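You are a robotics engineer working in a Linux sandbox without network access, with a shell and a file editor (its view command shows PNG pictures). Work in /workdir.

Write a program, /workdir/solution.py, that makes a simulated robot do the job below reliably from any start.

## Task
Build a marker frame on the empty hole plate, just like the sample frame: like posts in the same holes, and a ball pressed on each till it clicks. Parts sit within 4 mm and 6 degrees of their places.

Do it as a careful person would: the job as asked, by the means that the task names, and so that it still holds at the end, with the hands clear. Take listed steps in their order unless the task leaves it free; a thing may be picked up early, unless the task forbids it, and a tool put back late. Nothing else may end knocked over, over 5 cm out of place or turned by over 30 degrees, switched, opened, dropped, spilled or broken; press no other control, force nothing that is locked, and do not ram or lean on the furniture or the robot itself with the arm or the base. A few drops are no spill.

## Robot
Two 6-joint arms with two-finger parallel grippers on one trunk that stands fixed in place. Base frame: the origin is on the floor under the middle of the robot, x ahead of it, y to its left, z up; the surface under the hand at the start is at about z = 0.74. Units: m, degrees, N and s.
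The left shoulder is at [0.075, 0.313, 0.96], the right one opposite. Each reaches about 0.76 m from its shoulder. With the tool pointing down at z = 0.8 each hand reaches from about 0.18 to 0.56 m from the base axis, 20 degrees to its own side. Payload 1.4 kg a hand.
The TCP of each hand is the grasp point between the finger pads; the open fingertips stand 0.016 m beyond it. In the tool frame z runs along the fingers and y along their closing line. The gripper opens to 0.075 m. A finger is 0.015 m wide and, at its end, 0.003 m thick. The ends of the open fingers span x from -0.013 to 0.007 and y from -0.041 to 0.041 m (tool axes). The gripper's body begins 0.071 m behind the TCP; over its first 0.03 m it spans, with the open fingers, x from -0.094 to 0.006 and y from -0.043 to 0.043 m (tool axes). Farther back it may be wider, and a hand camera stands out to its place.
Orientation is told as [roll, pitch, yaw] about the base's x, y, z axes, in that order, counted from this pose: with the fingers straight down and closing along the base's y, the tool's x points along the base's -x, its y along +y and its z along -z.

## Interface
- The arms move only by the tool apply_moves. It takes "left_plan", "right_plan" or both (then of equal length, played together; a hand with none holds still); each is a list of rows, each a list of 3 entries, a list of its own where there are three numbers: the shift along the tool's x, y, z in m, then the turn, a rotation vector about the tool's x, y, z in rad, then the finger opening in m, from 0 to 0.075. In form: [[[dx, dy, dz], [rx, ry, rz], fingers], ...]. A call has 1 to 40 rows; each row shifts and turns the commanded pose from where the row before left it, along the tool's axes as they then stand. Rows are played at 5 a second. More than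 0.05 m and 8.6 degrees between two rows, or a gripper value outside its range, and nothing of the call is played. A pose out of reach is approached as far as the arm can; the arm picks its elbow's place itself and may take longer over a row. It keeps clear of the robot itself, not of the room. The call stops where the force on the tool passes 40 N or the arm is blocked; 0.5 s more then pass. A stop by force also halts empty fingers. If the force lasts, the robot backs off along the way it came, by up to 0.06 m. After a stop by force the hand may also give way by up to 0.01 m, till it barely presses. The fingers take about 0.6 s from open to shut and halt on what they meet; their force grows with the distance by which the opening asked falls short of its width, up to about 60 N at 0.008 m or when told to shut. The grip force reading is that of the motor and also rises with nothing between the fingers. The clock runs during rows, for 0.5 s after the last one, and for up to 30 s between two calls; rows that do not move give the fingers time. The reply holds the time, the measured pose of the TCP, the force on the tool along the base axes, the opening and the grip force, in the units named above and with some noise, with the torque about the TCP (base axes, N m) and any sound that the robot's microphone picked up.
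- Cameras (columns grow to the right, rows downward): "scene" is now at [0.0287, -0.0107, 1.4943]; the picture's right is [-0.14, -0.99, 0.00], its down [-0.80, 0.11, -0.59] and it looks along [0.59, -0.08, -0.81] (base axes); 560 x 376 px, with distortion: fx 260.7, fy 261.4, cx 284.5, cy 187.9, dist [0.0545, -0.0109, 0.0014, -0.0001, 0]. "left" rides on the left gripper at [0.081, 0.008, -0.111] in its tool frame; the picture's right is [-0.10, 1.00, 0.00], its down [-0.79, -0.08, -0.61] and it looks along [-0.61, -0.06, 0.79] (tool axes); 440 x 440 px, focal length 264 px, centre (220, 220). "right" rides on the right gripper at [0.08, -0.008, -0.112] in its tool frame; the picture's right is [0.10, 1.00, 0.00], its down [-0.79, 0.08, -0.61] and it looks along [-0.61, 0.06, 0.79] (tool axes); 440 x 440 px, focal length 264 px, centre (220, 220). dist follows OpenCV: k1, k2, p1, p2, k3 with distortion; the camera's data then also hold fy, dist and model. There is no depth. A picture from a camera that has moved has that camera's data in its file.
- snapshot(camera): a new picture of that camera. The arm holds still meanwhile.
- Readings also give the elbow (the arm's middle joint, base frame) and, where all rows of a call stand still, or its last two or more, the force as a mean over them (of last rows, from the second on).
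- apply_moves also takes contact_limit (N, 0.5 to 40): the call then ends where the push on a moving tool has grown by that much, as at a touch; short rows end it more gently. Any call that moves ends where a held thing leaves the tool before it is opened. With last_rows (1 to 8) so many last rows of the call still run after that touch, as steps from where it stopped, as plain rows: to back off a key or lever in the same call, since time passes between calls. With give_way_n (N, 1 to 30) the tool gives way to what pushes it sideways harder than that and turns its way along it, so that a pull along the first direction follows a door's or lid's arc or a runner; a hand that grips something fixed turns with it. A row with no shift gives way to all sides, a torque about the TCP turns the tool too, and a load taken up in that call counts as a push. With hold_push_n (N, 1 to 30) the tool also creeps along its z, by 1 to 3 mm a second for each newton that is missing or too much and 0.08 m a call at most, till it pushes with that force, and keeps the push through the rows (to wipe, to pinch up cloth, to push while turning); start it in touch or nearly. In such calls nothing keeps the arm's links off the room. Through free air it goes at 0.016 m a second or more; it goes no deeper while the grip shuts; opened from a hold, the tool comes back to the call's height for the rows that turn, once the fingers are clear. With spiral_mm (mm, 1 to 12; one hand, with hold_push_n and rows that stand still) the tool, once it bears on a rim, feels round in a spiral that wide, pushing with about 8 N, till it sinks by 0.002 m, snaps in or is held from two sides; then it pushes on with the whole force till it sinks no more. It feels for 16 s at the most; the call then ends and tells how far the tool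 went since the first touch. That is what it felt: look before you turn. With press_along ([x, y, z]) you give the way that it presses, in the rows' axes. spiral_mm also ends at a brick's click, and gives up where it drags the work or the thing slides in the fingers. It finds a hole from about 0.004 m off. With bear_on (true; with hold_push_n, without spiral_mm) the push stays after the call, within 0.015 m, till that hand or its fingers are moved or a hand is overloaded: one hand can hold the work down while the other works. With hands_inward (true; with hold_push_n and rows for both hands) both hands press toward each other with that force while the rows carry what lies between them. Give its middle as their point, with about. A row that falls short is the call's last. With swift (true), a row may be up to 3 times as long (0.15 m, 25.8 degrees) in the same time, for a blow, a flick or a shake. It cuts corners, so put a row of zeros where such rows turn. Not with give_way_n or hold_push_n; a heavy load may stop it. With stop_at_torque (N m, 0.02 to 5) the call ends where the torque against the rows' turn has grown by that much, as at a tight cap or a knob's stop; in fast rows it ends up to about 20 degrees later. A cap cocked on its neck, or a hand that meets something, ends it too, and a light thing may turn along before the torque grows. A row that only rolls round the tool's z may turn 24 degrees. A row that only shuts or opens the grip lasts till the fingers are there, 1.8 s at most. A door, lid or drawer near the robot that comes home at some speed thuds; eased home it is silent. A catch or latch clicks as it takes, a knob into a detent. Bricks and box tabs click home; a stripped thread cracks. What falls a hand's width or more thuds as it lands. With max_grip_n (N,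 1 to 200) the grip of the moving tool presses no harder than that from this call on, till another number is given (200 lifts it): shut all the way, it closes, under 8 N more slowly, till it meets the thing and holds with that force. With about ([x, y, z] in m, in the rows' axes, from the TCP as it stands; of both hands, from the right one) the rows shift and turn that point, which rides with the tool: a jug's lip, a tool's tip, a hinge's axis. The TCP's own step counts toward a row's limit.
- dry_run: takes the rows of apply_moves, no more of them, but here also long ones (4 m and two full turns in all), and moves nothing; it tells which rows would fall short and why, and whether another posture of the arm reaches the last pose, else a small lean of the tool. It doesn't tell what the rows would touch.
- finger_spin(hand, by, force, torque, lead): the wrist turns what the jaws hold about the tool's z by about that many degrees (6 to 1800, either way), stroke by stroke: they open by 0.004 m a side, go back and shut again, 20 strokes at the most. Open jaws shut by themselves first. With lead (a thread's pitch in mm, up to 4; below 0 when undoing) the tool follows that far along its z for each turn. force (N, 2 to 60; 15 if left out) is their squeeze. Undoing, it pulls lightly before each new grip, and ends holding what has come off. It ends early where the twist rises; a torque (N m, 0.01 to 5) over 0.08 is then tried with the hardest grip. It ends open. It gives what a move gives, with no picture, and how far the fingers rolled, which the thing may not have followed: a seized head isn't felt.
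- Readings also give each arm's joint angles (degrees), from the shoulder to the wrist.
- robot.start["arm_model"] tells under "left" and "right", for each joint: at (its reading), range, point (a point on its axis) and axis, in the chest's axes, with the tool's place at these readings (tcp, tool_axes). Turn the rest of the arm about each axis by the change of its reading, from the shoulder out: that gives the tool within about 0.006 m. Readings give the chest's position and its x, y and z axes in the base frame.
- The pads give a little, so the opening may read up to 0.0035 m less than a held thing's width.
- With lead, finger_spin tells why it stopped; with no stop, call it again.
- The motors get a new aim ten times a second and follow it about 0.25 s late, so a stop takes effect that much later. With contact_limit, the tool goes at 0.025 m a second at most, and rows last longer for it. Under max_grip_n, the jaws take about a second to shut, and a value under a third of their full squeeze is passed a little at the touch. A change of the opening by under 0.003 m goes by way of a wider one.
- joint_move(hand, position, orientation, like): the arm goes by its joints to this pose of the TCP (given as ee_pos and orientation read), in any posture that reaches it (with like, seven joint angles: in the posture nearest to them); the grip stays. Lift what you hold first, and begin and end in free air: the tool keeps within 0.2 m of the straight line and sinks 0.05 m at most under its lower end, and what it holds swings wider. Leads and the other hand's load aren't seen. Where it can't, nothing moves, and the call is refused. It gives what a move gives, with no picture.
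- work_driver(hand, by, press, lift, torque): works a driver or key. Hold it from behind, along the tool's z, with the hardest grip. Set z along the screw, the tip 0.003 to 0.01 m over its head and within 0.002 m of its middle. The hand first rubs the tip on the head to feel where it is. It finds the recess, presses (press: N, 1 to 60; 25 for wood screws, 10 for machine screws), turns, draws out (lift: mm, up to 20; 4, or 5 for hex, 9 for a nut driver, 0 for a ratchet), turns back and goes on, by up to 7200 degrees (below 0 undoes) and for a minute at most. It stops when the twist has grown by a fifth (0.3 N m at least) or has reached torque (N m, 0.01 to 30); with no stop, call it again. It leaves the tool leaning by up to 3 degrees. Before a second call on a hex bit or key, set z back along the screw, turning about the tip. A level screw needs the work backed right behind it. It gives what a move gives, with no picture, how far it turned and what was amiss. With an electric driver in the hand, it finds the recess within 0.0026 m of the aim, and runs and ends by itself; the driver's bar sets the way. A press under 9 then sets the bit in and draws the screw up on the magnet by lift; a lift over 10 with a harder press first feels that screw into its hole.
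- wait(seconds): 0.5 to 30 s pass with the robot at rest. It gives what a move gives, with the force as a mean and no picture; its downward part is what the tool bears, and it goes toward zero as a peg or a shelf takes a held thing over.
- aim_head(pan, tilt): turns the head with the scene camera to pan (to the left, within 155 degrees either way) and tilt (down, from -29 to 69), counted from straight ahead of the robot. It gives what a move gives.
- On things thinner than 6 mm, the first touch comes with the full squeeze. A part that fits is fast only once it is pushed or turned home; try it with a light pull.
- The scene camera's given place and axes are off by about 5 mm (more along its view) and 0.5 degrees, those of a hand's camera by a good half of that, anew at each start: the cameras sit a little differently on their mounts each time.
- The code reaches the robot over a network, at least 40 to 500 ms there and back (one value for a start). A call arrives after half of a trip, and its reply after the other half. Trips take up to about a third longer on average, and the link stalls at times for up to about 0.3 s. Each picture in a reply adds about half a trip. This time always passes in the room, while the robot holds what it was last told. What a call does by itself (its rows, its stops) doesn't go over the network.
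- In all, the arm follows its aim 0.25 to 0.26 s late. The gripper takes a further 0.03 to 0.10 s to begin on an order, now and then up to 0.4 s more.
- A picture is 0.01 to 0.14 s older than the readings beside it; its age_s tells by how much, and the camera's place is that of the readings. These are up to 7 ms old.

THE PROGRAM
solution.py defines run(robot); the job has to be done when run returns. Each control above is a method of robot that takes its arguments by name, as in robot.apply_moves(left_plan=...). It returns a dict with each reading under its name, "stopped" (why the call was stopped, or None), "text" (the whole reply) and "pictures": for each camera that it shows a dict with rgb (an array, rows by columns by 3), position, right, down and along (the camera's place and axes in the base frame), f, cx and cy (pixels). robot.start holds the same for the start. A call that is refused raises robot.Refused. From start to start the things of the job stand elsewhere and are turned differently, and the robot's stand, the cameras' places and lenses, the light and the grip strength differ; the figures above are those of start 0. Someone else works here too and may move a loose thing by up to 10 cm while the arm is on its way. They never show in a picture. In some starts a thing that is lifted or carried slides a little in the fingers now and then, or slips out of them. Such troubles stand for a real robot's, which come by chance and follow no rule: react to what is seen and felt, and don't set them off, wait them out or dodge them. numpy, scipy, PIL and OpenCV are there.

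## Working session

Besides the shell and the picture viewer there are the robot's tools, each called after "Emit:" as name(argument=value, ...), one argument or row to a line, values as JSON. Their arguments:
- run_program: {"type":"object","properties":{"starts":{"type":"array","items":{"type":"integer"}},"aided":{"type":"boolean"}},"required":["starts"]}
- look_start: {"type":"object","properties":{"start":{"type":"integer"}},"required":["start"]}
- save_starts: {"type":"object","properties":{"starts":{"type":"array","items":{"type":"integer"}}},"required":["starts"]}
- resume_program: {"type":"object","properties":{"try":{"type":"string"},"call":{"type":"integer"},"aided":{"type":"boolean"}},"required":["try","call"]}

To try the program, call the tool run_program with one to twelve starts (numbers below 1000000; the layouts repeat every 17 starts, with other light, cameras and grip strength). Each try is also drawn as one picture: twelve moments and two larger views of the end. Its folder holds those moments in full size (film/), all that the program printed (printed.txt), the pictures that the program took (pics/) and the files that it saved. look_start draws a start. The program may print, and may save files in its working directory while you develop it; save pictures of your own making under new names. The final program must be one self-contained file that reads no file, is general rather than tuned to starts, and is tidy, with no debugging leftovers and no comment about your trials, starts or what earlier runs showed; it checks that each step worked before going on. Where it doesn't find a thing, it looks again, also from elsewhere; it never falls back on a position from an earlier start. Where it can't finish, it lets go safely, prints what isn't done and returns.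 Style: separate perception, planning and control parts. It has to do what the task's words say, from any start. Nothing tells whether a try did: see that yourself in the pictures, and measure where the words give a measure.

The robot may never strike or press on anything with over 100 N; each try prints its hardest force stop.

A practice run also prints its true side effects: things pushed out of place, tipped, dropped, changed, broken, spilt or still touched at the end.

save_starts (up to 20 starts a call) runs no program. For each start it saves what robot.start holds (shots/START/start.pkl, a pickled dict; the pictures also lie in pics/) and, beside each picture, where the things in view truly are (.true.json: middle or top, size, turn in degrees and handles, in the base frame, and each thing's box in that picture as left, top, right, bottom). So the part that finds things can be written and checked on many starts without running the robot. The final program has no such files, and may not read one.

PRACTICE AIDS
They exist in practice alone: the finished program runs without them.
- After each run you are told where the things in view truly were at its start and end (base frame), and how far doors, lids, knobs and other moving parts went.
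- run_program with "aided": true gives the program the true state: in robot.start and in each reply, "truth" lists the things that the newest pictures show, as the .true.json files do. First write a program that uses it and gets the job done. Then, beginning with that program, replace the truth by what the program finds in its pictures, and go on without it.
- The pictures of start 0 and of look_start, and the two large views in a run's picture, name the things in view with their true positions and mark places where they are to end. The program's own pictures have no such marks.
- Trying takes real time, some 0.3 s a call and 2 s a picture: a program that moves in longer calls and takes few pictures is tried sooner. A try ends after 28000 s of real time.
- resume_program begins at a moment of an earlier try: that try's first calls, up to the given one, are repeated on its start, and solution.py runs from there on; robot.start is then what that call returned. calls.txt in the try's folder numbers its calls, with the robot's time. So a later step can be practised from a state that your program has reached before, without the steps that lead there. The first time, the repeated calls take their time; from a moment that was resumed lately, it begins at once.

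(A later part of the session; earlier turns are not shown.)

```bash
cd /workdir; cat src/p4_ctrl.py
```

```text
# =============================================================================
# Control
# =============================================================================

class Setback(Exception):
    """A step did not work; the job has to look again and go on from there."""


JOINTS = np.arange(6)
SHOULDER_JOINT, WRIST_PITCH, WRIST_YAW = 1, 3, 4
STIFFNESS = np.array([80.0, 80.0, 80.0, 10.0, 10.0, 10.0])
PAD_GIVE = 1.7 * MM


class Arm:
    """One arm with its gripper and camera.  Poses given to it are true ones.

    Its joints are soft and stick.  Long moves therefore lead each joint by its
    friction, and fine ones are made of short pulses; both learn as they go.
    """

    def __init__(self, robot, name, calibration):
        self.robot, self.name, self.side = robot, name, SIDES[name]
        self.calibration = calibration
        self.friction = np.ones(6)
        self.stiction = np.array([[0, 0.15, 0, 0.35, 0.3, 0],          # going back
                                  [0, 0.4, 0, 0.35, 0.3, 0]]) * DEG      # going forth
        self.opening, self.held, self.aim, self.sounds = FULL_OPENING, None, None, ""
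        self._read(robot.start)
        self.picture = robot.start["pictures"][name]
        self.table = table_colour(self.picture["rgb"])
        self.given_camera = self.camera = forward(self.q, self.side).inverse() @ camera_pose(self.picture)

    @property
    def model(self):
        return self.calibration.models[self.side]

    @property
    def pose(self):
        return self.model.pose(self.q)

    def _read(self, reply):
        rot = Rotation.from_euler("xyz", reply[self.name + "_orientation"], degrees=True).as_matrix()
        pose = Pose(rot @ TOOL_DOWN, np.array(reply[self.name + "_ee_pos"]))
        angles = np.delete(reply[self.name + "_joint angles"], 2) * DEG
        self.q = blend(angles, 0.04 * DEG, pose, 0.04 * DEG, self.side)
        self.width = reply[self.name + "_opening"]
        self.force = np.array(reply[self.name + "_force"])  # dbg
        self.sounds += reply.get("heard") or ""
        self.reply = reply

    def look(self):
        self.picture = self.robot.snapshot(camera=self.name)["pictures"][self.name]
        pose = camera_pose(self.picture) @ self.given_camera.inverse()
        self.q = blend(self.q, 0.08 * DEG, pose, 0.04 * DEG, self.side)
        return self.view()

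    def view(self):
        """The last picture, placed by what is now known of the arm."""
        return View(self.picture, self.pose @ self.camera, self.table, self.pose, self.width)

    def holds(self, kind):
        return abs(self.width + PAD_GIVE - 2 * kind.radius) < 2.5 * MM

    def anchor(self):
        """Make the commanded pose known again by commanding one outright."""
        pose = forward(self.lead(self.q), self.side)
        angles = Rotation.from_matrix(pose.rot @ TOOL_DOWN).as_euler("xyz", degrees=True)
        self._read(self.robot.joint_move(hand=self.name, position=pose.pos.tolist(),
                                         orientation=angles.tolist(),
                                         like=self.reply[self.name + "_joint angles"]))
        self.aim = pose

    def play(self, aims, opening=None):
        """Command these joint angles, one row each.  A stop leaves the aim unknown."""
        if self.aim is None:
            self.anchor()
        self.opening = self.opening if opening is None else opening
        rows, poses, last = [], [], self.aim
        for aim in np.clip(aims, JOINT_RANGE[0] - 7 * DEG, JOINT_RANGE[1] + 5 * DEG):
            goal = forward(aim, self.side)
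            count = int(max(norm(goal.pos - last.pos) / (49 * MM), norm(turn_vector(last.rot.T @ goal.rot)) / (8.5 * DEG))) + 1
            for left in range(count, 0, -1):
                shift = np.round((goal.pos - last.pos) @ last.rot / left, 4)
                swing = np.round(turn_vector(last.rot.T @ goal.rot) / left, 4)
                last = last @ Pose(turn(swing), shift)
                rows.append([shift.tolist(), swing.tolist(), float(self.opening)])
                poses.append(last)
        for first in range(0, len(rows), 40):
            self._read(self.robot.apply_moves(**{self.name + "_plan": rows[first:first + 40]}))
            self.aim = poses[:first + 40][-1]
            if self.reply["stopped"] or "out of reach" in self.reply["text"]:
                self.aim = None
                note(self, "STOPPED", self.reply["stopped"], self.reply["text"][:150])  # dbg
                break

    def lead(self, q, way=0):
        """The aims with which joints at q go back (-1), rest (0) or go forth (1)."""
        back, forth = sliding_lag(q)
        return q + (forth - back) / 2 + way * self.friction * (forth + back) / 2

    def follow(self, path, opening=None, learn=True):
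        """Move through these joint angles."""
        steps = np.diff(np.vstack([self.q, path]), axis=0)
        way = np.clip(steps / (0.08 * DEG), -1, 1)
        aims = self.lead(path, way)
        self.play(np.vstack([aims, aims[-1], aims[-1], self.lead(path[-1])]), opening)
        if self.aim is None:
            raise Setback(f"the {self.name} arm was stopped: {self.reply['stopped']}")
        if learn and len(path) > 3:
            sure = np.abs(way[-3:].mean(0)) > 0.99
            self.friction += 0.2 * sure * np.clip((path[-1] - self.q) / (aims[-1] - path[-1] + 1e-9), -0.4, 0.4)

    def go_straight(self, pose, opening=None, step=12 * MM, learn=True):
        path = self.model.joints(straight(self.pose, pose, step))
        if not in_range(path, 6 * DEG).all():
            raise Setback(f"the {self.name} arm does not reach")
        self.follow(path, opening, learn)

    def rise(self, height, step=12 * MM):
        """Go straight up, as far as the arm reaches."""
        path = self.model.joints(straight(self.pose, self.pose.shifted(height * UP), step))
        path = path[np.logical_and.accumulate(in_range(path, 8 * DEG))]
        if len(path):
            self.follow(path, learn=False)

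    def travel(self, pose, blocks, opening=None):
        points = hand_points(self.opening if self.held is None else 2 * self.held.kind.radius)
        if self.held is not None:
            points = np.vstack([points, part_points(self.held)])
        path = route(self.model, self.pose, pose, blocks, points)
        if path is None:
            raise Setback(f"the {self.name} arm finds no way")
        self.follow(path, opening)

    def nudge(self, change, rows, gain, learn=True):
        """Shift some joints a little, by a push past their friction that lasts so many rows."""
        start, way = self.q, np.sign(change)
        going = (way > 0).astype(int), JOINTS
        push = self.lead(start, way) + way * self.stiction[going] + change / gain
        self.play([self.lead(start)] + [push] * rows + [self.lead(start + change)])
        if learn:
            short = (change - (self.q - start)) * way / gain
            self.stiction[going] += np.clip(0.5 * short, -0.3 * DEG, 0.3 * DEG)

    def course(self, point, place):
        """What takes a point of the tool to a place, by shoulder and wrist alone.

        Returns the joints' changes and the way that the point goes with each.
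        """
        slopes = jacobian(self.q, self.side, point)[:3]
        used = [SHOULDER_JOINT, WRIST_PITCH, WRIST_YAW]
        change = np.zeros(6)
        change[used] = np.linalg.solve(slopes[:, used], place - self.pose.place(point))
        return change, change * norm(slopes.T)

    def dip(self, point, way, learn=True):
        """Swing the arm from the shoulder, so that a point of the tool goes this far down."""
        lever = norm(jacobian(self.q, self.side, point)[:3, SHOULDER_JOINT])
        self.nudge((JOINTS == SHOULDER_JOINT) * way / lever, 3, 0.9, learn)

    def steer(self, point, place, heights, tolerance):
        """Bring a point of the tool to where a dip, between the two heights long, ends at place.

        Returns whether it was there already.
        """
        for attempt in range(4):
            change, ways = self.course(point, place)
            height = ways[SHOULDER_JOINT]
            astray = (np.abs(ways) > tolerance) & (JOINTS != SHOULDER_JOINT)
            note(self, "steer", ways[[1, 3, 4]] / MM)  # dbg
            if height < heights[0] or (height > heights[1] and not astray.any()):
                self.dip(point, height - np.mean(heights))
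            elif astray.any():
                self.nudge(np.clip(change, -1.5 * DEG, 1.5 * DEG) * astray, 1, 0.34)
            else:
                return attempt == 0
        return False

    def rest(self, opening=None):
        """Stay where the arm is, without pushing."""
        self.play([self.lead(self.q)] * 2, opening)

    def push(self, point, force):
        """Bear for a moment with this force at a point of the tool."""
        give = jacobian(self.q, self.side, point)[:3].T @ force / STIFFNESS
        aim = self.lead(self.q, np.clip(give / (0.3 * DEG), -1, 1) * (STIFFNESS > 20)) + give
        self.play([self.q + 0.6 * (aim - self.q), aim, aim, aim])

    def drag(self, shift):
        """Pull what the fingers hold along the table, making up for the joints' give."""
        most = np.array([3, 3, 3, 8, 6, 3]) * DEG
        end = self.pose.shifted(shift - 1 * MM * UP)
        aim = self.lead(self.q)
        for goal in [*self.model.joints(straight(self.pose, end, 4 * MM)), self.model.joints(end)]:
            aim = goal + np.clip(aim - self.q, -most, most) - 0.3 * (goal - self.q)
            self.play([aim, aim])
            note(self, "drag", (self.pose.pos - end.pos) / MM, (aim - self.q) / DEG, self.force)  # dbg
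        self.rest()
```

```bash
cd /workdir; cat src/p5_job.py
```

```text
# =============================================================================
# The job: keeping track of the table
# =============================================================================

HEAD_AIMS = ((0, 55), (15, 60), (-15, 60), (0, 45))


def same_place(first, second, shift, swing):
    return (norm(first.pos - second.pos) < shift
            and norm(turn_vector(first.rot @ second.rot.T)) < swing)


class Scout:
    """Looks with the head and the hands, and keeps the layout up to date."""

    def __init__(self, robot):
        self.robot = robot
        self.calibration = Calibration()
        self.arms = {side: Arm(robot, name, self.calibration) for name, side in SIDES.items()}
        self.head_shift = np.zeros(3)
        self.layout = None
        self.studied = []    # loose parts as a hand's camera has seen them

    def update(self, **changes):
        self.layout = replace(self.layout, **changes)

    def park(self, arm):
        arm.travel(park_pose(arm.side), [TABLE] if self.layout is None else self.layout.blocks())

    def head_view(self):
        picture = self.robot.snapshot(camera="scene")["pictures"]["scene"]
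        return View(picture, camera_pose(picture).shifted(self.head_shift), table_colour(picture["rgb"]))

    def read_task(self):
        """Find the empty plate and the sample, and read the sample until two looks agree."""
        earlier = []
        for pan, tilt in HEAD_AIMS:
            self.robot.aim_head(pan=pan, tilt=tilt)
            for _ in range(2):
                view = self.head_view()
                plates = sorted(((plate, read_pattern(view, plate)) for plate in find_plates(view)),
                                key=lambda found: len(found[1]))
                if len(plates) < 2 or not plates[1][1]:
                    continue
                (plate, _), (model, pattern) = plates
                if pattern in earlier:
                    slots = tuple(Slot(kind, hole, post) for hole, post in pattern.items() for kind in (post, BALL))
                    self.layout = Layout(plate, model, slots)
                    self.calibration.place_plate(plate)
                    return
                earlier.append(pattern)
        raise Setback("the plate and the sample frame were not both found")

    def survey(self):
        """Take stock with the head camera.  Returns the plate as it shows there, or None."""
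        view = self.head_view()
        found, seen = find_plates(view), [None, None]
        gaps = np.array([[norm(new.pos - old.pos) for new in found] for old in self.layout.plates])
        for old, new in zip(*linear_sum_assignment(gaps)):
            if gaps[old, new] < 0.15:
                seen[old] = found[new]
        plate, model = (new or old for new, old in zip(seen, self.layout.plates))
        self.update(plate=plate, sample=model, holders=tuple(find_holders(view)),
                    clutter=tuple(find_bulky_things(view)))
        self.note_loose(self.studied + self.loose_parts(view))
        note(None, "survey", len(found), *self.layout.loose)  # dbg
        self.update(plate=self.calibration.plate)
        return seen[0]

    def follow_plate(self):
        """Survey, and start afresh from there if the plate has been moved."""
        seen = self.survey()
        if seen is not None and not same_place(seen, self.layout.plate, 7 * MM, 4 * DEG):
            note(None, "PLATE MOVED", (seen.pos - self.layout.plate.pos) / MM, (seen.yaw - self.layout.plate.yaw) / DEG)  # dbg
            self.calibration.place_plate(seen, 5 * MM)
            self.update(plate=self.calibration.plate)

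    def loose_parts(self, view):
        layout = self.layout
        return find_loose_parts(view, layout.support, layout.mounted(), layout.plates, layout.clutter)

    def note_loose(self, parts):
        """Keep these as the loose parts; of two at one place, the first."""
        kept = []
        for part in parts:
            if not any(part.kind is other.kind and norm((part.middle - other.middle)[:2]) < 16 * MM for other in kept):
                kept.append(part)
        self.update(loose=tuple(kept))

    def replace_part(self, old, new):
        """Forget a loose part, or learn of one, or both."""
        self.studied = [part for part in (new, *self.studied) if part is not None and part is not old]
        self.note_loose(self.studied + [part for part in self.layout.loose if part is not old])

    def find_camera(self, arm):
        """Find how the hand's camera sits on its mount, from where it sees the fingertips."""
        shifts = []
        for yaw in (0, -20, -35, 15, -50):
            pose = Pose(tool_rotation(0.0, arm.side * yaw * DEG), np.array([0.3, 0.38 * arm.side, 0.9]))
            arm.travel(pose, self.layout.blocks(), FULL_OPENING)
            arm.look()
            arm.table = table_colour(arm.picture["rgb"])
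            shift = camera_shift(arm.view())
            note(arm, "shift", None if shift is None else shift / MM)  # dbg
            if shift is not None:
                if any(norm(shift - other) < 1 * MM for other in shifts):
                    shifts = [shift]
                    break
                shifts.append(shift)
        if shifts:
            arm.camera = arm.given_camera.shifted(np.median(shifts, axis=0))

    def sight_plate(self, arm, least_rings, rough=False):
        """Look at the plate and learn from it.  Returns it as this arm now sees it, or None."""
        view = arm.look()
        sight = None if rough else track_plate(view, self.layout.plate, least_rings)
        sight = sight or locate_plate(view, self.layout.plate, max(least_rings, 4))
        if sight is None:
            note(arm, "plate not seen")  # dbg
            return None
        note(arm, "plate", sight.rings, (sight.pose.pos - self.calibration.plate.pos) / MM, turn_vector(sight.pose.rot @ self.calibration.plate.rot.T) / DEG)  # dbg
        self.calibration.learn(arm.side, arm.q, view.tool, sight)
        self.update(plate=self.calibration.plate)
        return arm.pose @ view.tool.inverse() @ sight.pose

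    def tour(self, arm, count):
        """Take the arm through postures from which it sees the plate, stopping at each."""
        for q in viewing_postures(arm.model, self.layout.plate, self.layout.blocks(), count):
            arm.travel(arm.model.pose(q), self.layout.blocks())
            yield
        self.park(arm)

    def calibrate(self, arm):
        """Learn the arm's errors from the plate; returns whether it was seen often enough."""
        sights = 0
        for _ in self.tour(arm, 6):
            sights += self.sight_plate(arm, 6, rough=sights < 3) is not None
        return sights >= 4

    def prepare(self):
        for arm in self.arms.values():
            self.park(arm)
        self.read_task()
        before = self.survey() or self.layout.plate
        for arm in self.arms.values():
            self.find_camera(arm)
            self.park(arm)
        for _ in range(3):
            calibrated = all([self.calibrate(arm) for arm in self.arms.values()])
            after = self.survey() or before
            if calibrated and same_place(before, after, 5 * MM, 3 * DEG):
                break
            self.calibration.place_plate(after)
            self.update(plate=after)
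            before = after
        self.head_shift = self.layout.plate.pos - after.pos
        note(None, "head shift", self.head_shift / MM)  # dbg
        self.follow_plate()

    def search(self):
        """Look for loose parts all over the table with the hands' cameras."""
        found = []
        for arm in self.arms.values():
            for pose in search_poses(arm.side):
                arm.travel(pose, self.layout.blocks(), FULL_OPENING)
                found += self.loose_parts(arm.look())
            self.park(arm)
        found.sort(key=lambda part: not part.upright)
        self.note_loose(self.studied + found)
        self.studied = list(self.layout.loose)
        self.follow_plate()

    def inspect(self):
        """Look at the frame from several sides, and note any part that is not in its place."""
        cover = dict.fromkeys(self.layout.filled, np.nan)
        for arm in self.arms.values():
            for _ in self.tour(arm, 2):
                plate = self.sight_plate(arm, 3)
                if plate is not None:
                    cover = {slot: np.fmax(share, colour_cover(arm.view(), slot.on(plate)))
                             for slot, share in cover.items()}
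        note(None, "inspect", [(str(slot), round(float(share), 2)) for slot, share in cover.items()])  # dbg
        self.update(filled=frozenset(slot for slot, share in cover.items() if not share < 0.3))


# =============================================================================
# The job: handling one part
# =============================================================================

PAD = np.array([0, 0, 8]) * MM


class Fitter:
    """Takes parts, and mounts them or puts them down, with one arm."""

    def __init__(self, arm, scout):
        self.arm, self.scout = arm, scout

    @property
    def layout(self):
        return self.scout.layout

    def pick(self, move):
        """Take the part.  Returns False if it turns out to lie otherwise than was planned for."""
        arm, grip, kind = self.arm, move.grip, move.part.kind
        goal = tool_poses(grip, move.part, move.spin)
        arm.travel(goal.shifted(LOOK_LIFT * UP), self.layout.blocks(), pick_opening(kind) + 6 * MM)
        far_view = arm.look()
        found = study_part(far_view, move.part, self.layout.support, self.layout.plates)
        self.scout.replace_part(move.part, found)
        if found is None:
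            raise Setback(f"the {kind.name} is not where it was")
        if angle_between(found.axis, move.part.axis) > 15 * DEG:
            return False

        goal = nearest_pose(grip, found, goal) if found.upright else level_grip(grip, found, goal)
        arm.go_straight(goal.shifted(1 * MM * UP))
        heights = (-2.5 * MM, 3 * MM) if found.upright else (-1 * MM, 2 * MM)
        self.scout.replace_part(found, None)
        for _ in range(4):
            view = arm.look()
            part, agreement = measure_resting(view, found)
            note(arm, "at", agreement, part, (pinpoint(far_view.eye, found.origin, view.eye, part.origin) - part.origin) / MM)  # dbg
            if agreement < 0.2:
                raise Setback(f"the {kind.name} has moved")
            part = replace(part, origin=pinpoint(far_view.eye, found.origin, view.eye, part.origin))
            place = goal.place(PAD) + part.middle - found.middle
            if arm.steer(PAD, place, heights, np.array([0, 0, 0, 2, 1.1, 0]) * MM):
                break
        held = part.moved(arm.pose.inverse())
        arm.rest(0.0)
        if not arm.holds(kind):
            raise Setback(f"the fingers missed the {kind.name}")
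        arm.held = Part(kind, held.origin * [1, 0, 1], unit(held.axis * [1, kind is BALL, 1]))
        note(arm, "gripped", held.origin / MM, grip.origin / MM)  # dbg
        arm.rise(22 * MM, 6 * MM)
        return True

    def measure_held(self, tip_height=None):
        """Refit the held part in the last picture, keeping its tip's depth unless its height is given."""
        arm = self.arm
        if not arm.holds(arm.held.kind):
            raise Setback(f"the {arm.held.kind.name} has slipped out")
        view, guess = arm.view(), arm.held.moved(arm.pose)
        part, agreement = fit_part(view, guess, Doubt((3 * MM, 1 * MM, 3 * MM), (1 * DEG, 0.5 * DEG)),
                                   arm.pose.rot[:, Y])
        ray = unit(part.tip - view.eye)
        if tip_height is None:
            tip = view.eye + ray * dot(guess.tip - view.eye, ray)
        else:
            tip = view.at_height(part.tip, tip_height)
        held = replace(guess, origin=guess.origin + tip - guess.tip).moved(arm.pose.inverse())
        note(arm, "held", agreement, (held.origin - arm.held.origin) / MM, "size cue z", (part.tip - tip)[Z] / MM, "view", angle_between(ray, -UP) / DEG)  # dbg
        arm.held = held

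    def sight_slot(self, slot):
        """Look at the slot and the held part; returns the part as it would sit there."""
        plate = self.scout.sight_plate(self.arm, 2)
        if plate is None:
            raise Setback("the plate is not where it was")
        self.measure_held()
        if slot.kind is not BALL:
            return slot.on(plate)
        post, agreement = fit_part(self.arm.view(), slot.base.on(plate),
                                   Doubt((0.3 * MM, 0.3 * MM, 0.05 * MM), (1.5 * DEG, 1.5 * DEG)))
        note(self.arm, "post", agreement, (post.at(slot.post.body) - slot.base.on(plate).at(slot.post.body)) / MM)  # dbg
        return Part(BALL, post.at(slot.post.body + BALL.below), plate.rot[:, Z])

    def gap(self, slot):
        """Look how far the held part still is above home."""
        home = self.sight_slot(slot).tip
        note(self.arm, "gap", (self.arm.pose.place(self.arm.held.tip) - home) / MM)  # dbg
        return (self.arm.pose.place(self.arm.held.tip) - home)[Z]

    def line_up(self, slot):
        """Bring the held part's tip over the hole or stud; returns where it has to enter."""
        arm, stroke = self.arm, slot.kind.stroke
        target = self.sight_slot(slot)
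        arm.go_straight(nearest_pose(arm.held, target, arm.pose).shifted((stroke + 8 * MM) * UP), step=6 * MM)
        for _ in range(8):
            mouth = self.sight_slot(slot).tip + stroke * UP
            if arm.steer(arm.held.tip, mouth, (3 * MM, 13 * MM), 0.8 * MM):
                break
        note_truth(arm, slot)  # dbg
        return mouth

    def enter(self, slot):
        """Line the held part up and lower it.  If it lands on the rim, that shows its true length."""
        arm, kind = self.arm, slot.kind
        entered = kind.stroke - (1.7 * MM if kind is BALL else 3.5 * MM)
        mouth = self.line_up(slot)
        tip = arm.held.tip
        arm.dip(tip, arm.course(tip, mouth)[1][SHOULDER_JOINT] + 13 * MM, learn=False)
        note(arm, "dipped", (arm.pose.place(tip) - mouth) / MM)  # dbg
        if self.gap(slot) < entered:
            return True
        arm.push(tip, -5 * UP)
        note(arm, "pushed", 5, (arm.pose.place(tip) - mouth) / MM)  # dbg
        arm.rest()
        gap = self.gap(slot)
        if gap < entered or "snap" in arm.sounds:
            return True
        note_truth(arm, slot)  # dbg
        self.measure_held(arm.pose.place(arm.held.tip)[Z] - gap + kind.stroke)
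        arm.rise(12 * MM, 6 * MM)
        return False

    def press_home(self, slot):
        """Push an entered post down to its shoulder, or an entered ball till it clicks."""
        arm, home = self.arm, slot.on(self.layout.plate).tip
        if slot.kind is BALL:
            for force in (9, 14, 18):
                if "snap" not in arm.sounds:
                    arm.push(arm.held.tip, -force * UP)
                    note(arm, "pushed", force, (arm.pose.place(arm.held.tip) - home) / MM)  # dbg
            arm.rest()
            self.gap(slot)  # dbg
            return "snap" in arm.sounds
        arm.go_straight(arm.pose.shifted((home - arm.pose.place(arm.held.tip)) * UP), step=4 * MM, learn=False)
        for force in (4, 9):
            arm.push(arm.held.tip, -force * UP)
            note(arm, "pushed", force, (arm.pose.place(arm.held.tip) - home) / MM)  # dbg
            arm.rest()
            if self.gap(slot) < 2.5 * MM:
                return True
        return False

    def mount(self, slot):
        """Put the held part in its slot, and keep hold of it."""
        arm = self.arm
        stance = mount_stance(arm.model, arm.held, slot, self.layout)
        if stance.cost >= IMPOSSIBLE:
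            raise Setback(f"the {slot} is out of reach with this grip")
        goal = tool_poses(arm.held, slot.on(self.layout.plate), stance.spin)
        arm.travel(goal.shifted((slot.kind.stroke + 24 * MM) * UP), self.layout.blocks())
        arm.sounds = ""
        for _ in range(5):
            if self.enter(slot):
                if self.press_home(slot):
                    note_truth(arm, slot)  # dbg
                    self.scout.update(filled=self.layout.filled | {slot})
                    return
                arm.rise(slot.kind.stroke + 8 * MM, 6 * MM)
        raise Setback(f"the {slot} does not go on")

    def pull_plate(self, shift):
        """Shift the plate by the post that the fingers hold."""
        self.arm.drag(shift)
        self.scout.calibration.place_plate(self.layout.plate.shifted(shift), 5 * MM, 5 * DEG)
        self.scout.update(plate=self.scout.calibration.plate)
        self.arm.push(self.arm.held.tip, -4 * UP)

    def set_down(self, slot):
        """Put the held part on a free spot of the table, from which it can go to its slot."""
        arm = self.arm
        part, spin = choose_spot(self.scout.calibration.models, arm.side, arm.held, self.layout, slot)
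        if part is None:
            raise Setback(f"there is no spot for the {arm.held.kind.name}")
        note(arm, "SET DOWN", part)  # dbg
        arm.travel(tool_poses(arm.held, part, spin).shifted(20 * MM * UP), self.layout.blocks())
        arm.look()
        self.measure_held()
        arm.go_straight(nearest_pose(arm.held, part, arm.pose).shifted(-3 * MM * UP), step=3 * MM, learn=False)
        note(arm, "down", (arm.pose.place(arm.held.origin) - part.origin) / MM)  # dbg
        self.scout.replace_part(None, part)

    def let_go(self, kind):
        self.arm.rest()
        self.arm.rest(pick_opening(kind))
        self.arm.held = None
        self.arm.rise(45 * MM)

    def back_off(self, kind):
        """Get clear after a setback, keeping the part if the fingers still have it."""
        arm = self.arm
        arm.rest()
        if arm.held is not None and arm.holds(kind):
            arm.rise(40 * MM)
        else:
            self.let_go(kind)
        self.scout.park(arm)


# =============================================================================
# The job: the whole frame
# =============================================================================

MOST_MOVES = 45
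DOUBTFUL_COST = 45


class Job:
    def __init__(self, robot):
        self.scout = Scout(robot)
        self.refused = robot.Refused
        self.troubles = []
        self.searched = self.pulled = False

    def next_move(self):
        """Posts go first, then balls.  Where no part is found, the hands' cameras search."""
        for stage in (POSTS, [BALL]):
            while True:
                layout = self.scout.layout
                slots = [slot for slot in layout.missing
                         if slot.kind in stage and (slot.kind is not BALL or slot.base in layout.filled)]
                if not slots:
                    break
                pull = None if self.pulled or stage is not POSTS else choose_pull(layout)
                handles = [slot for slot in slots if pull is not None and pulls_straight(layout, slot, pull)]
                move = choose_move(self.scout.calibration.models, layout, handles or slots, self.troubles)
                if move is not None and (move.cost < DOUBTFUL_COST or self.searched):
                    return move, pull if handles else None
                if self.searched:
                    break
                self.searched = True
                self.scout.search()
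        return None, None

    def deliver(self, fitter, move, pull):
        """Mount the held part, with a second try after a fresh look; else put it down."""
        arm = fitter.arm
        for _ in range(2 if move.direct else 0):
            try:
                fitter.mount(move.slot)
            except Setback as setback:
                print(setback)
                fitter.back_off(move.part.kind)
                self.scout.follow_plate()
                if arm.held is None:
                    return
                self.troubles.append(Trouble(move.slot.on(fitter.layout.plate).origin, arm.side, arm.held))
            else:
                self.searched = False
                if pull is not None:
                    self.pulled = True
                    fitter.pull_plate(pull)
                break
        else:
            fitter.set_down(move.slot)
        fitter.let_go(move.part.kind)

    def carry_out(self, move, pull):
        fitter = Fitter(self.scout.arms[move.side], self.scout)
        try:
            if fitter.pick(move):
                self.deliver(fitter, move, pull)
        except (Setback, self.refused) as setback:
            print(setback)
            self.troubles.append(Trouble(move.part.origin, move.side, move.grip))
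            fitter.back_off(move.part.kind)
            if fitter.arm.held is not None:
                fitter.set_down(move.slot)
                fitter.let_go(move.part.kind)
        self.scout.park(fitter.arm)

    def work(self):
        self.scout.prepare()
        for _ in range(MOST_MOVES):
            move, pull = self.next_move()
            if move is not None:
                note(None, "MOVE", move.side, move.part, str(move.slot), tilt_of(move.grip) / DEG, move.cost, move.direct, pull)  # dbg
                self.carry_out(move, pull)
            else:
                filled = self.scout.layout.filled
                self.scout.inspect()
                if self.scout.layout.filled == filled:
                    return
            self.scout.follow_plate()


def run(robot):
    job = Job(robot)
    job.work()
    missing = job.scout.layout.missing
    print("Not done: " + ", ".join(map(str, missing)) if missing else "The frame is complete.")
```

```bash
cd /workdir; cat dev/n.sh dev/replay.py dev/rp.py; ls -la runs/018_start2 runs/018_start4; W=170 bash dev/n.sh runs/018_start2 0 130 2>/dev/null | head -120
```

```text
#!/bin/bash
# n.sh RUN from to [exclude-regex]
awk -v a=$2 -v b=$3 '{n=substr($1,2)+0; if(n>=a&&n<=b)print}' /workdir/runs/$1/notes.txt | grep -Ev "holder|${4:-survey}" | cut -c1-${W:-150}
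import sys,time;sys.path.insert(0,'/workdir/dev')
from rp import *
R=main.REC[0]=wrap.Rec(None,rundir(sys.argv[1]))
try: main.run(R)
except wrap.End as e: print(e)
"""Replay a run offline with current code, collecting views and fits."""
import sys,glob,io,contextlib;sys.path.insert(0,'/workdir/dev')
import main,wrap
from main import *
np.set_printoptions(precision=2,suppress=True,linewidth=200)
def rundir(r): return sorted(glob.glob(f'/workdir/runs/{r}*'))[0]
def draw(view,parts,centre,half=45,sc=4,plate=None,gain=1.0):
    c=view.project(centre).round().astype(int)
    M=np.array([[-sc,0,(half+c[0])*sc],[0,-sc,(half+c[1])*sc]],float)
    if view.tool is None: M=np.array([[sc,0,(half-c[0])*sc],[0,sc,(half-c[1])*sc]],float)
    im=cv2.warpAffine(np.clip(view.rgb[...,::-1]*150*gain,0,255).astype(np.uint8),M,(2*half*sc,)*2,flags=cv2.INTER_CUBIC)
    def pts(P,col):
        for u in view.project(P)@M[:,:2].T+M[:,2]: cv2.circle(im,tuple(int(x) for x in np.clip(u*16,-1e6,1e6)),16,col,-1,cv2.LINE_AA,4)
    for p,col in zip(parts,[(0,255,0),(255,0,255),(255,255,0)]*9):
        for piece in outline(view.eye,p,dot(view.eye-p.origin,p.axis)): pts(piece[1],col)
        if p.kind is not BALL: pts(arc(p.tip,4*MM,*across(p.axis),np.arange(12)*30*DEG)[0],col)
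    if plate is not None: pts(plate.place((HOLES[:,None]+heading(np.arange(12)*30*DEG)*RING_RADIUS).reshape(-1,3)),(0,0,255))
    return im
def sheet(ims,cols,out='/workdir/dev/v/m.png'):
    ims=list(ims)
    while len(ims)%cols:ims.append(ims[0]*0)
    cv2.imwrite(out,np.vstack([np.hstack(ims[i:i+cols]) for i in range(0,len(ims),cols)]))
runs/018_start2:
total 40908
drwxr-xr-x  2 agent agent     4096 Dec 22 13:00 .
drwxr-xr-x 26 agent agent     4096 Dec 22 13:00 ..
-rw-r--r--  1 agent agent     9543 Jan  1  1970 calls.txt
-rw-r--r--  1 agent agent  1326356 Jan  1  1970 film.png
-rw-r--r--  1 agent agent 40393864 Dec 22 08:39 log.pkl
-rw-r--r--  1 agent agent   102623 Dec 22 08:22 main_used.py
-rw-r--r--  1 agent agent    30265 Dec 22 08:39 notes.txt
-rw-r--r--  1 agent agent      108 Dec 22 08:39 printed.txt
-rw-r--r--  1 agent agent      279 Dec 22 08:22 solution.py

runs/018_start4:
total 1480
drwxr-xr-x  2 agent agent    4096 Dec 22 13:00 .
drwxr-xr-x 26 agent agent    4096 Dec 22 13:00 ..
-rw-r--r--  1 agent agent   15459 Jan  1  1970 calls.txt
-rw-r--r--  1 agent agent 1294085 Jan  1  1970 film.png
-rw-r--r--  1 agent agent  102623 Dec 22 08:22 main_used.py
-rw-r--r--  1 agent agent   79166 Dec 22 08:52 notes.txt
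-rw-r--r--  1 agent agent     682 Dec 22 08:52 printed.txt
-rw-r--r--  1 agent agent     279 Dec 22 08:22 solution.py
```

```bash
cd /workdir; W=150 bash dev/n.sh 018_start2 0 175 "survey|steer" | head -150
```

```text
[10]l shift [ 0.04 -0.48 -3.11] 
[12]l shift [-0.01 -0.56 -3.16] 
[15]r shift [ 1.03  2.02 -3.83] 
[17]r shift [ 1.03  2.03 -3.8 ] 
[20]l plate 12 [-8.26 -1.52  3.56] [-1.05 -0.34  0.46] 
[22]l plate 12 [ 0.67  1.21 -1.32] [ 0.28 -0.29 -0.05] 
[24]l plate 12 [-0.3  -0.38  0.33] [-0.09  0.09  0.05] 
[26]l plate 11 [-0.87 -1.21  0.52] [-0.12 -0.04 -0.13] 
[28]l plate 12 [-0.39  0.13 -0.3 ] [-0.15  0.13 -0.04] 
[30]l plate 11 [ 0.67 -0.36 -0.08] [-0.18  0.1   0.02] 
[33]r plate 12 [ -1.31 -11.57  -2.64] [-1.57  1.74  0.29] 
[35]r plate 12 [-0.18  0.01  0.16] [-0.08 -0.04  0.19] 
[37]r plate 12 [ 0.72 -0.31  1.21] [ 0.    0.22 -0.09] 
[39]r plate 10 [-0.04  1.21  0.45] [ 0.29  0.04 -0.03] 
[41]r plate 12 [-0.39  0.21 -0.02] [-0.04  0.07 -0.03] 
[43]r plate 12 [-0.23  0.44  0.45] [0.11 0.08 0.02] 
[45] head shift [-4.36  5.34  0.  ] 
[46] MOVE 1 m@[436.  319.5 760. ] medium post at D3 0.00 10.75 True None 
[48] study 1.04 1.00 m@[435.3 315.6 760. ] 
[50]l at 1.00 m@[435.5 316.9 760. ] [-0.08 -0.17  0.35] 
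[52]l at 1.00 m@[435.5 317.2 760. ] [-0.09 -0.19  0.4 ] 
[53]l gripped [ 2.62 -0.95 39.72] [ 2.  0. 38.]  F=[-0.  1. -0.] w=11.6 
[56]l plate 8 [-1.01 -0.6  -0.25] [-0.05  0.16 -0.04] 
[56]l held 1.00 [-0.04 -0.24 -0.03] size cue z 1.47 view 25.04 
[58]l plate 8 [-1.19 -0.22 -0.07] [ 0.02  0.13 -0.05] 
[58]l held 0.94 [ 0.23 -0.08  0.1 ] size cue z 1.52 view 25.32 
[60]l plate 8 [-0.15 -0.34  0.  ] [-0.11  0.04  0.02] 
[60]l held 0.94 [-0.01  0.1  -0.  ] size cue z 1.49 view 25.58 
[60]       truth [('hole p', [0.395, 0.0, 0.75], 0), ('medium', [0.311, -0.046, 0.804], 1)] thought [0.3151, -0.0455, 0.8052] 
[61]l dipped [-1.41  2.21 -2.36]  F=[-1.  1.  3.] w=11.6 
[62]l plate 6 [-0.09  0.53 -0.79] [0.01 0.17 0.09] 
[62]l held 0.94 [-0.35 -0.08 -0.16] size cue z 1.88 view 24.22 
[62]l gap [-1.3   1.18 13.28]  F=[-1.  1.  3.] w=11.6 
[63]l pushed 5 [-1.48  2.45 -3.34]  F=[ 1. -1.  8.] w=11.6 
[65]l plate 6 [-0.02  0.03  0.02] [0.02 0.02 0.02] 
[65]l held 0.94 [-0.02 -0.01 -0.01] size cue z 2.04 view 24.32 
[65]l gap [-1.36  1.2  13.31]  F=[-1.  0.  2.] w=11.6 
[65]       truth [('hole p', [0.395, 0.0, 0.75], 0), ('medium', [0.308, -0.043, 0.794], 0)] thought [0.3125, -0.0423, 0.7953] 
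[65]l held 0.94 [ 0.73  0.07 -1.68] size cue z 0.38 view 24.33 
[67]l plate 7 [0.97 0.04 0.38] [-0.11 -0.07  0.11] 
[67]l held 0.94 [-0.03  0.09 -0.01] size cue z 1.71 view 23.92 
[69]l plate 7 [ 0.27 -0.22  0.44] [-0.07 -0.06  0.03] 
[69]l held 0.94 [ 0.05 -0.1   0.02] size cue z 1.56 view 25.29 
[71]l plate 7 [ 0.17 -0.1   0.11] [-0.12 -0.01  0.03] 
[71]l held 0.94 [-0.01  0.03 -0.  ] size cue z 1.60 view 25.55 
[71]       truth [('hole p', [0.395, 0.0, 0.75], 0), ('medium', [0.311, -0.046, 0.799], 1)] thought [0.315, -0.0454, 0.802] 
[72]l dipped [ -0.71   1.67 -14.79]  F=[ 0. -1.  1.] w=11.6 
[73]l plate 7 [0.28 1.23 0.13] [0.08 0.16 0.14] 
[73]l held 0.94 [0.   0.08 0.  ] size cue z 0.77 view 24.18 
[73]l gap [-0.61  0.33  0.08]  F=[ 0. -1.  1.] w=11.6 
[75]l pushed 4 [-0.11  1.16 -1.38]  F=[ 2. -2.  8.] w=11.6 
[77]l plate 7 [ 0.71  0.26 -0.09] [-0.06 -0.01  0.12] 
[77]l held 0.94 [ 0.   -0.03 -0.  ] size cue z 1.01 view 24.34 
[77]l gap [-0.58  0.28  0.03]  F=[-0. -1.  0.] w=11.6 
[77]       truth [('hole p', [0.395, 0.0, 0.75], 0), ('medium', [0.309, -0.044, 0.779], 1)] thought [0.3139, -0.0433, 0.782] 
[82] MOVE 1 s@[392.5 155.  755. ] short post at A1 10.00 0.33 True None 
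[84] study 1.03 1.00 s@[392.5 152.1 755. ] 
[86]l at 1.00 s@[392.9 151.4 755. ] [-0.16  0.07  0.22] 
[87]l gripped [ 4.43 -0.14 24.21] [ 4.43  0.   23.79]  F=[-1. -0.  0.] w=11.6 
[90]l plate 7 [ 1.    0.71 -0.22] [ 0.13 -0.15  0.04] 
[90]l held 1.00 [ 0.05 -0.21  0.01] size cue z 0.15 view 35.69 
[92]l plate 7 [ 1.02  0.82 -0.14] [ 0.13 -0.12  0.08] 
[92]l held 1.00 [ 0.04 -0.06  0.02] size cue z 0.33 view 35.59 
[94]l plate 7 [0.75 0.54 0.09] [ 0.02 -0.01  0.11] 
[94]l held 1.00 [ 0.01 -0.04  0.01] size cue z 0.64 view 36.34 
[96]l plate 7 [ 0.37  0.31 -0.1 ] [ 0.05 -0.01  0.07] 
[96]l held 1.00 [-0.02 -0.03 -0.01] size cue z 0.55 view 36.20 
[96]       truth [('hole p', [0.395, 0.0, 0.75], 0), ('short ', [0.475, 0.034, 0.796], 1)] thought [0.4779, 0.0362, 0.798] 
[97]l dipped [ -0.85   0.01 -12.08]  F=[ 1. -0. -0.] w=11.6 
[98]l plate 7 [ 0.09  0.04 -0.01] [ 0.1  -0.04  0.01] 
[98]l held 1.00 [0.13 0.19 0.07] size cue z 1.21 view 34.35 
[98]l gap [-0.71  0.16  2.59]  F=[ 1. -0. -0.] w=11.6 
[100]l pushed 4 [-1.42  0.46 -2.48]  F=[-0.  0.  7.] w=11.6 
[102]l plate 7 [-0.36 -0.84 -0.44] [ 0.07 -0.05 -0.07] 
[102]l held 0.83 [-0.34  0.18 -0.16] size cue z -0.21 view 34.58 
[102]l gap [-0.28  0.15 -0.27]  F=[-0.  1.  1.] w=11.6 
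[102]       truth [('hole p', [0.395, 0.0, 0.75], 0), ('short ', [0.471, 0.036, 0.77], 1)] thought [0.4741, 0.0369, 0.7725] 
[107] MOVE 1 m@[406.5 259.5 760. ] medium post at B2 15.00 0.08 True None 
[109] study 1.08 1.00 m@[406.6 255.4 760. ] 
[111]l at 1.00 m@[407.3 255.7 760. ] [-0.23 -0.03  0.27] 
[113]l at 1.00 m@[407.1 255.3 760. ] [-0.15 -0.02  0.18] 
[114]l gripped [ 8.88  0.78 37.32] [ 9.25  0.   37.05]  F=[ 0. -0.  0.] w=11.5 
[117]l plate 9 [-0.66 -0.36 -0.01] [-0.08  0.02 -0.13] 
[117]l held 0.94 [ 0.22 -0.31  0.08] size cue z 1.79 view 36.96 
[119]l plate 9 [-0.55 -0.57  0.1 ] [-0.08  0.01 -0.06] 
[119]l held 0.94 [-0.01  0.04 -0.  ] size cue z 1.98 view 37.10 
[122]l plate 9 [-0.17  0.16 -0.06] [ 0.01 -0.   -0.  ] 
[122]l held 0.94 [0.01 0.07 0.01] size cue z 2.06 view 37.75 
[124]l plate 9 [-0.24  0.05 -0.01] [ 0.03  0.01 -0.03] 
[124]l held 0.94 [ 0.   -0.06 -0.  ] size cue z 1.91 view 37.76 
[124]       truth [('hole p', [0.395, 0.0, 0.75], 0), ('medium', [0.417, -0.009, 0.803], 1)] thought [0.4207, -0.0082, 0.8056] 
[125]l dipped [ -0.35   0.82 -15.69]  F=[ 0.  1. -1.] w=11.5 
[126]l plate 10 [0.14 0.24 0.26] [-0.02  0.01  0.04] 
[126]l held 0.94 [-0.41  0.27 -0.16] size cue z 1.43 view 35.97 
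[126]l gap [-0.25  0.17 -0.56]  F=[ 0.  1. -1.] w=11.5 
[128]l pushed 4 [-0.65  1.43 -2.26]  F=[-1. -1.  8.] w=11.5 
[130]l plate 10 [-0.23 -0.31 -0.36] [ 0.02 -0.02 -0.04] 
[130]l held 0.94 [ 0.07 -0.03  0.03] size cue z 1.42 view 35.94 
[130]l gap [-0.24  0.16 -0.61]  F=[-0.  1.  0.] w=11.5 
[130]       truth [('hole p', [0.395, 0.0, 0.75], 0), ('medium', [0.415, -0.007, 0.779], 0)] thought [0.4187, -0.0063, 0.7811] 
[135] MOVE 1 l@[476.3 244.2 755. ] long post at C3 10.00 0.09 True None 
[137] study 1.05 1.00 l@[469.8 238.1 760. ] 
[139]l at 1.00 l@[470.4 238.1 760. ] [-0.09  0.06  0.17] 
[141]l at 0.95 l@[469.9 237.3 760. ] [-0.06  0.04  0.11] 
[143]l at 1.00 l@[470.1 236.9 760. ] [-0.1   0.07  0.19] 
[144]l gripped [ 9.61 -0.12 57.97] [ 9.99  0.   55.3 ]  F=[-0. -0.  0.] w=11.6 
[147]l plate 11 [-0.19  0.05 -0.16] [-0.04  0.03  0.01] 
[147]l held 0.88 [ 0.23 -0.05  0.08] size cue z 1.76 view 29.34 
[149]l plate 10 [ 0.04  0.11 -0.24] [-0.04  0.05  0.02] 
[149]l held 0.96 [-0.   -0.04 -0.  ] size cue z 1.69 view 29.97 
[154]l plate 10 [ 0.29  0.18 -0.01] [-0.03 -0.    0.06] 
[154]l held 0.92 [-0.02  0.   -0.01] size cue z 1.80 view 30.12 
[156]l plate 10 [ 0.07  0.16 -0.05] [-0.04  0.02  0.03] 
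[156]l held 0.96 [0.01 0.01 0.  ] size cue z 1.65 view 30.31 
[156]       truth [('hole p', [0.395, 0.0, 0.75], 0), ('long p', [0.361, -0.053, 0.812], 1)] thought [0.3646, -0.0516, 0.8145] 
[157]l dipped [ -0.49   1.77 -15.23]  F=[-0.  1. -1.] w=11.6 
[158]l plate 11 [0.2  0.65 0.19] [-0.02  0.07  0.07] 
[158]l held 0.88 [-1.57 -0.17 -0.59] size cue z 2.44 view 28.73 
[158]l gap [ 0.01 -0.28  0.27]  F=[-0.  1. -1.] w=11.6 
[160]l pushed 4 [-0.29  0.88 -1.3 ]  F=[-0.  0.  7.] w=11.6 
[162]l plate 11 [ 0.28  0.41 -0.07] [-0.04  0.03  0.07] 
[162]l held 0.80 [ 0.03 -0.09  0.01] size cue z 2.26 view 28.75 
[162]l gap [-0.02 -0.33  0.24]  F=[-1.  1. -0.] w=11.6 
[162]       truth [('hole p', [0.395, 0.0, 0.75], 0), ('long p', [0.359, -0.051, 0.788], 1)] thought [0.3639, -0.05, 0.7912] 
[167] MOVE 1 l@[454.5 281.  760. ] long post at A3 20.00 0.29 True None 
[169] study 1.04 0.97 l@[451.6 276.4 760. ] 
[171]l at 1.00 l@[452.1 275.4 760. ] [-0.14  0.01  0.16] 
[172]l gripped [17.72  0.09 54.49] [17.73  0.   53.23]  F=[-0. -0. -0.] w=11.5 
[175]l plate 3 [0.27 0.1  0.22] [ 0.02  0.03 -0.08] 
[175]l held 0.96 [0.38 0.11 0.12] size cue z 1.00 view 36.78 
```

```bash
cd /workdir; cat runs/018_start4/printed.txt; cat dev/t_choice.py dev/t_sv.py; cat dev/r13.py | head -50
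```

```text
[280] !! the short post is not where it was
[291] !! the short post has moved
[343] !! the short post is not where it was
[354] !! the short post has moved
[412] !! the short post is not where it was
[423] !! the short post has moved
[498] !! the short post is not where it was
[532] !! the short post is not where it was
[545] !! the short post is not where it was
[589] !! the fingers missed the short post
[615] !! the fingers missed the short post
[628] !! the short post is not where it was
[649] !! the short post has moved
[662] !! the short post is not where it was
[669] !! Not done: short post at A1, ball at A1, ball at D1, ball at B2, ball at A3, ball at C3, ball at D3
import sys,time,json,pickle;sys.path.insert(0,'/workdir/dev')
from rp import *
from multiprocessing import Pool
cv2.setNumThreads(1)
PAT={0:0,3:0,5:1,11:1,8:2,10:2}
def truth_layout(i):
    T=[]
    for j in (i,i+17,i+34):
        for f in sorted(glob.glob(f'shots/{j}/pics/*.true.json')):
            for t in json.load(open(f))['things']:
                if not any(u['name']==t['name'] and norm(np.array(u['centre'])-t['centre'])<0.02 for u in T):T.append(t)
    for j in (i,i+17,i+34):
        P=pickle.load(open(f'shots/{j}/start.pkl','rb'))['pictures']['scene'];v=View(P,camera_pose(P),table_colour(P['rgb']))
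        pl=[t for t in T if t['name']=='hole plate'][0]
        sa=[p for p in find_plates(v) if norm(p.pos-pl['centre'])>0.1]
        if sa:break
    sa=sa[0];yaw=pl['yaw']*DEG
    plate=level_pose(*(np.array(pl['centre'])-turn_about(Z,yaw)@PLATE_MIDDLE)[:2],PLATE_Z,yaw)
    slots=[Slot(k,h,POSTS[p]) for h,p in PAT.items() for k in (POSTS[p],BALL)]
    ho=[level_pose(*t['centre'][:2],HOLE_HOLDER_Z if 'post' in t['name'] else PEG_HOLDER_Z,t['yaw']*DEG) for t in T if 'holder' in t['name']]
    loose=[]
    for t in T:
        for k in POSTS+(BALL,):
            if t['name'].endswith(k.name):
                c=np.array(t['centre'])
                if k is BALL and t['tilt']>5: loose.append(Part(k,np.array([*c[:2],TABLE_Z+0.012]),heading(t['yaw']*DEG)*np.sin(73*DEG)+UP*np.cos(73*DEG)))
                else: loose.append(Part(k,c+UP*(4*MM if k is BALL else 3*MM-k.body/2)))
    return Layout(plate,sa,tuple(slots),frozenset(),tuple(loose),tuple(ho),tuple(find_bulky_things(v))),slots,sa
def one(i):
    L,S,sa=truth_layout(i);models=Calibration().models;o=f'{i} ';t0=time.time()
    pull=choose_pull(L)
    if pull is not None:
        o+=f'PULL {pull*1000} {[str(s) for s in S if s.kind is not BALL and pulls_straight(L,s,pull)]} ';L=replace(L,plate=L.plate.shifted(pull))
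    for n in range(20):
        slots=L.missing;slots=[s for s in slots if s.kind is not BALL] or slots
        if not slots:break
        m=choose_move(models,L,slots,[])
        if m is None: o+='STUCK '+str(list(map(str,slots)));break
        o+=f"{'LR'[m.side<0]}{m.part.kind.name[0]}{HOLE_NAMES[m.slot.hole]}/{tilt_of(m.grip)/DEG:.0f}/{m.cost:.0f}{'' if m.direct else '*'} "
        L=replace(L,loose=tuple(p for p in L.loose if p is not m.part))
        if m.direct:L=replace(L,filled=L.filled|{m.slot})
        else:
            t1=time.time();p,_=choose_spot(models,m.side,m.grip,L,m.slot)
            if p is None:o+='NOSPOT';break
            o+=f'[{main._fmt(p)} {time.time()-t1:.0f}s] ';L=replace(L,loose=L.loose+(p,))
    return o+f'{time.time()-t0:.0f}s'
if __name__=='__main__':
    with Pool(2) as p:
        for o in p.imap(one,list(map(int,sys.argv[1:])) or range(17)):print(o)
import sys,pickle,json,time;sys.path.insert(0,'/workdir/dev')
from rp import *
from multiprocessing import Pool
cv2.setNumThreads(1)
def one(i):
    s=pickle.load(open(f'shots/{i}/start.pkl','rb'));P=s['pictures']['scene'];T=json.load(open(f'shots/{i}/pics/000_scene.true.json'))['things']
    t0=time.time();v=View(P,camera_pose(P),table_colour(P['rgb']))
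    pl=find_plates(v);ho=find_holders(v);bu=find_bulky_things(v)
    pats=[read_pattern(v,p) for p in pl]
    o=f'{i:2d} pl{len(pl)} ho{len(ho)} bu{len(bu)} '+'/'.join(''.join(HOLE_NAMES[h]+k.name[0] for h,k in p.items()) for p in pats).replace('A1sD1sB2mA3lC3lD3m','OK')
    if len(pl)<2:return o
    k=int(np.argmax([len(p) for p in pats]))
    known=[seated(kk,pl[k],h,kind) for h,kind in pats[k].items() for kk in (kind,BALL)]
    lay=Layout(pl[1-k],(),tuple(ho),(),frozenset())
    found=find_loose_parts(v,lay.support,known,bu)
    T=[t for t in T if t['name'].endswith(('post','ball'))];hit=set();tp=[];fp=[]
    for p in found:
        e=[norm(np.array(t['centre'][:2])-p.middle[:2])*1000 if t['name'].endswith(p.kind.name) else 999 for t in T]
        j=int(np.argmin(e)) if e else None
        if j is not None and e[j]<22 and j not in hit:
            hit.add(j)
            if (T[j]['tilt']>80)==p.upright and p.kind is not BALL:fp.append(f'POSE{p.kind.name[0]}')
        else:fp.append(f"{p.kind.name[0]}{np.round(p.middle[:2],2)}")
    return o+f' n{len(hit)} miss '+' '.join(t['name'][:1]+t['name'][-1]+str(t['box'][:2]) for j,t in enumerate(T) if j not in hit and 'box' in t)+' ghost '+' '.join(fp)+f' {time.time()-t0:.0f}s'
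if __name__=='__main__':
    with Pool(2) as p:
        for o in p.imap(one,list(map(int,sys.argv[1:])) or range(57)):print(o)
import sys;sys.path.insert(0,'/workdir/dev')
from r7 import *
D=[]
for ri,run in enumerate(sys.argv[1:]):
  for name in SIDES:
    for i,t,A,q0,q,r in commands(run,name):
        if len(A)<6 or abs(r[name+'_force'][2])>2.5 or r['stopped']:continue
        for j in range(6):
            step=A[-4,j]-A[-5,j];way=np.sign(A[-2,j]-A[-1,j])
            if abs(q[j]-q0[j])>1*DEG and step*way>0.1*DEG and (A[-5,j]-A[-6,j])*way>0.1*DEG:
                D.append((2*ri+(name=='right'),j,way,abs(weight_torques(q)[j]),(A[-2,j]-q[j])*way/DEG,abs(step)/DEG))
D=np.array(D)
for j in range(6):
    for w in(-1,1):
        x=D[(D[:,1]==j)&(D[:,2]==w)]
        if len(x)<5:continue
        M=np.c_[np.ones(len(x)),x[:,3]-x[:,3].mean(),x[:,5]-x[:,5].mean()];c=np.linalg.lstsq(M,x[:,4],rcond=None)[0];e=x[:,4]-M@c
        print(j,w,len(x),'tau %.1f+-%.1f'%(x[:,3].mean(),x[:,3].std()),'mean,slope,speed',c,'sd %.2f'%e.std(),'per arm',np.array([e[x[:,0]==a].mean() if (x[:,0]==a).any() else np.nan for a in range(2*len(sys.argv)-2)]))
```

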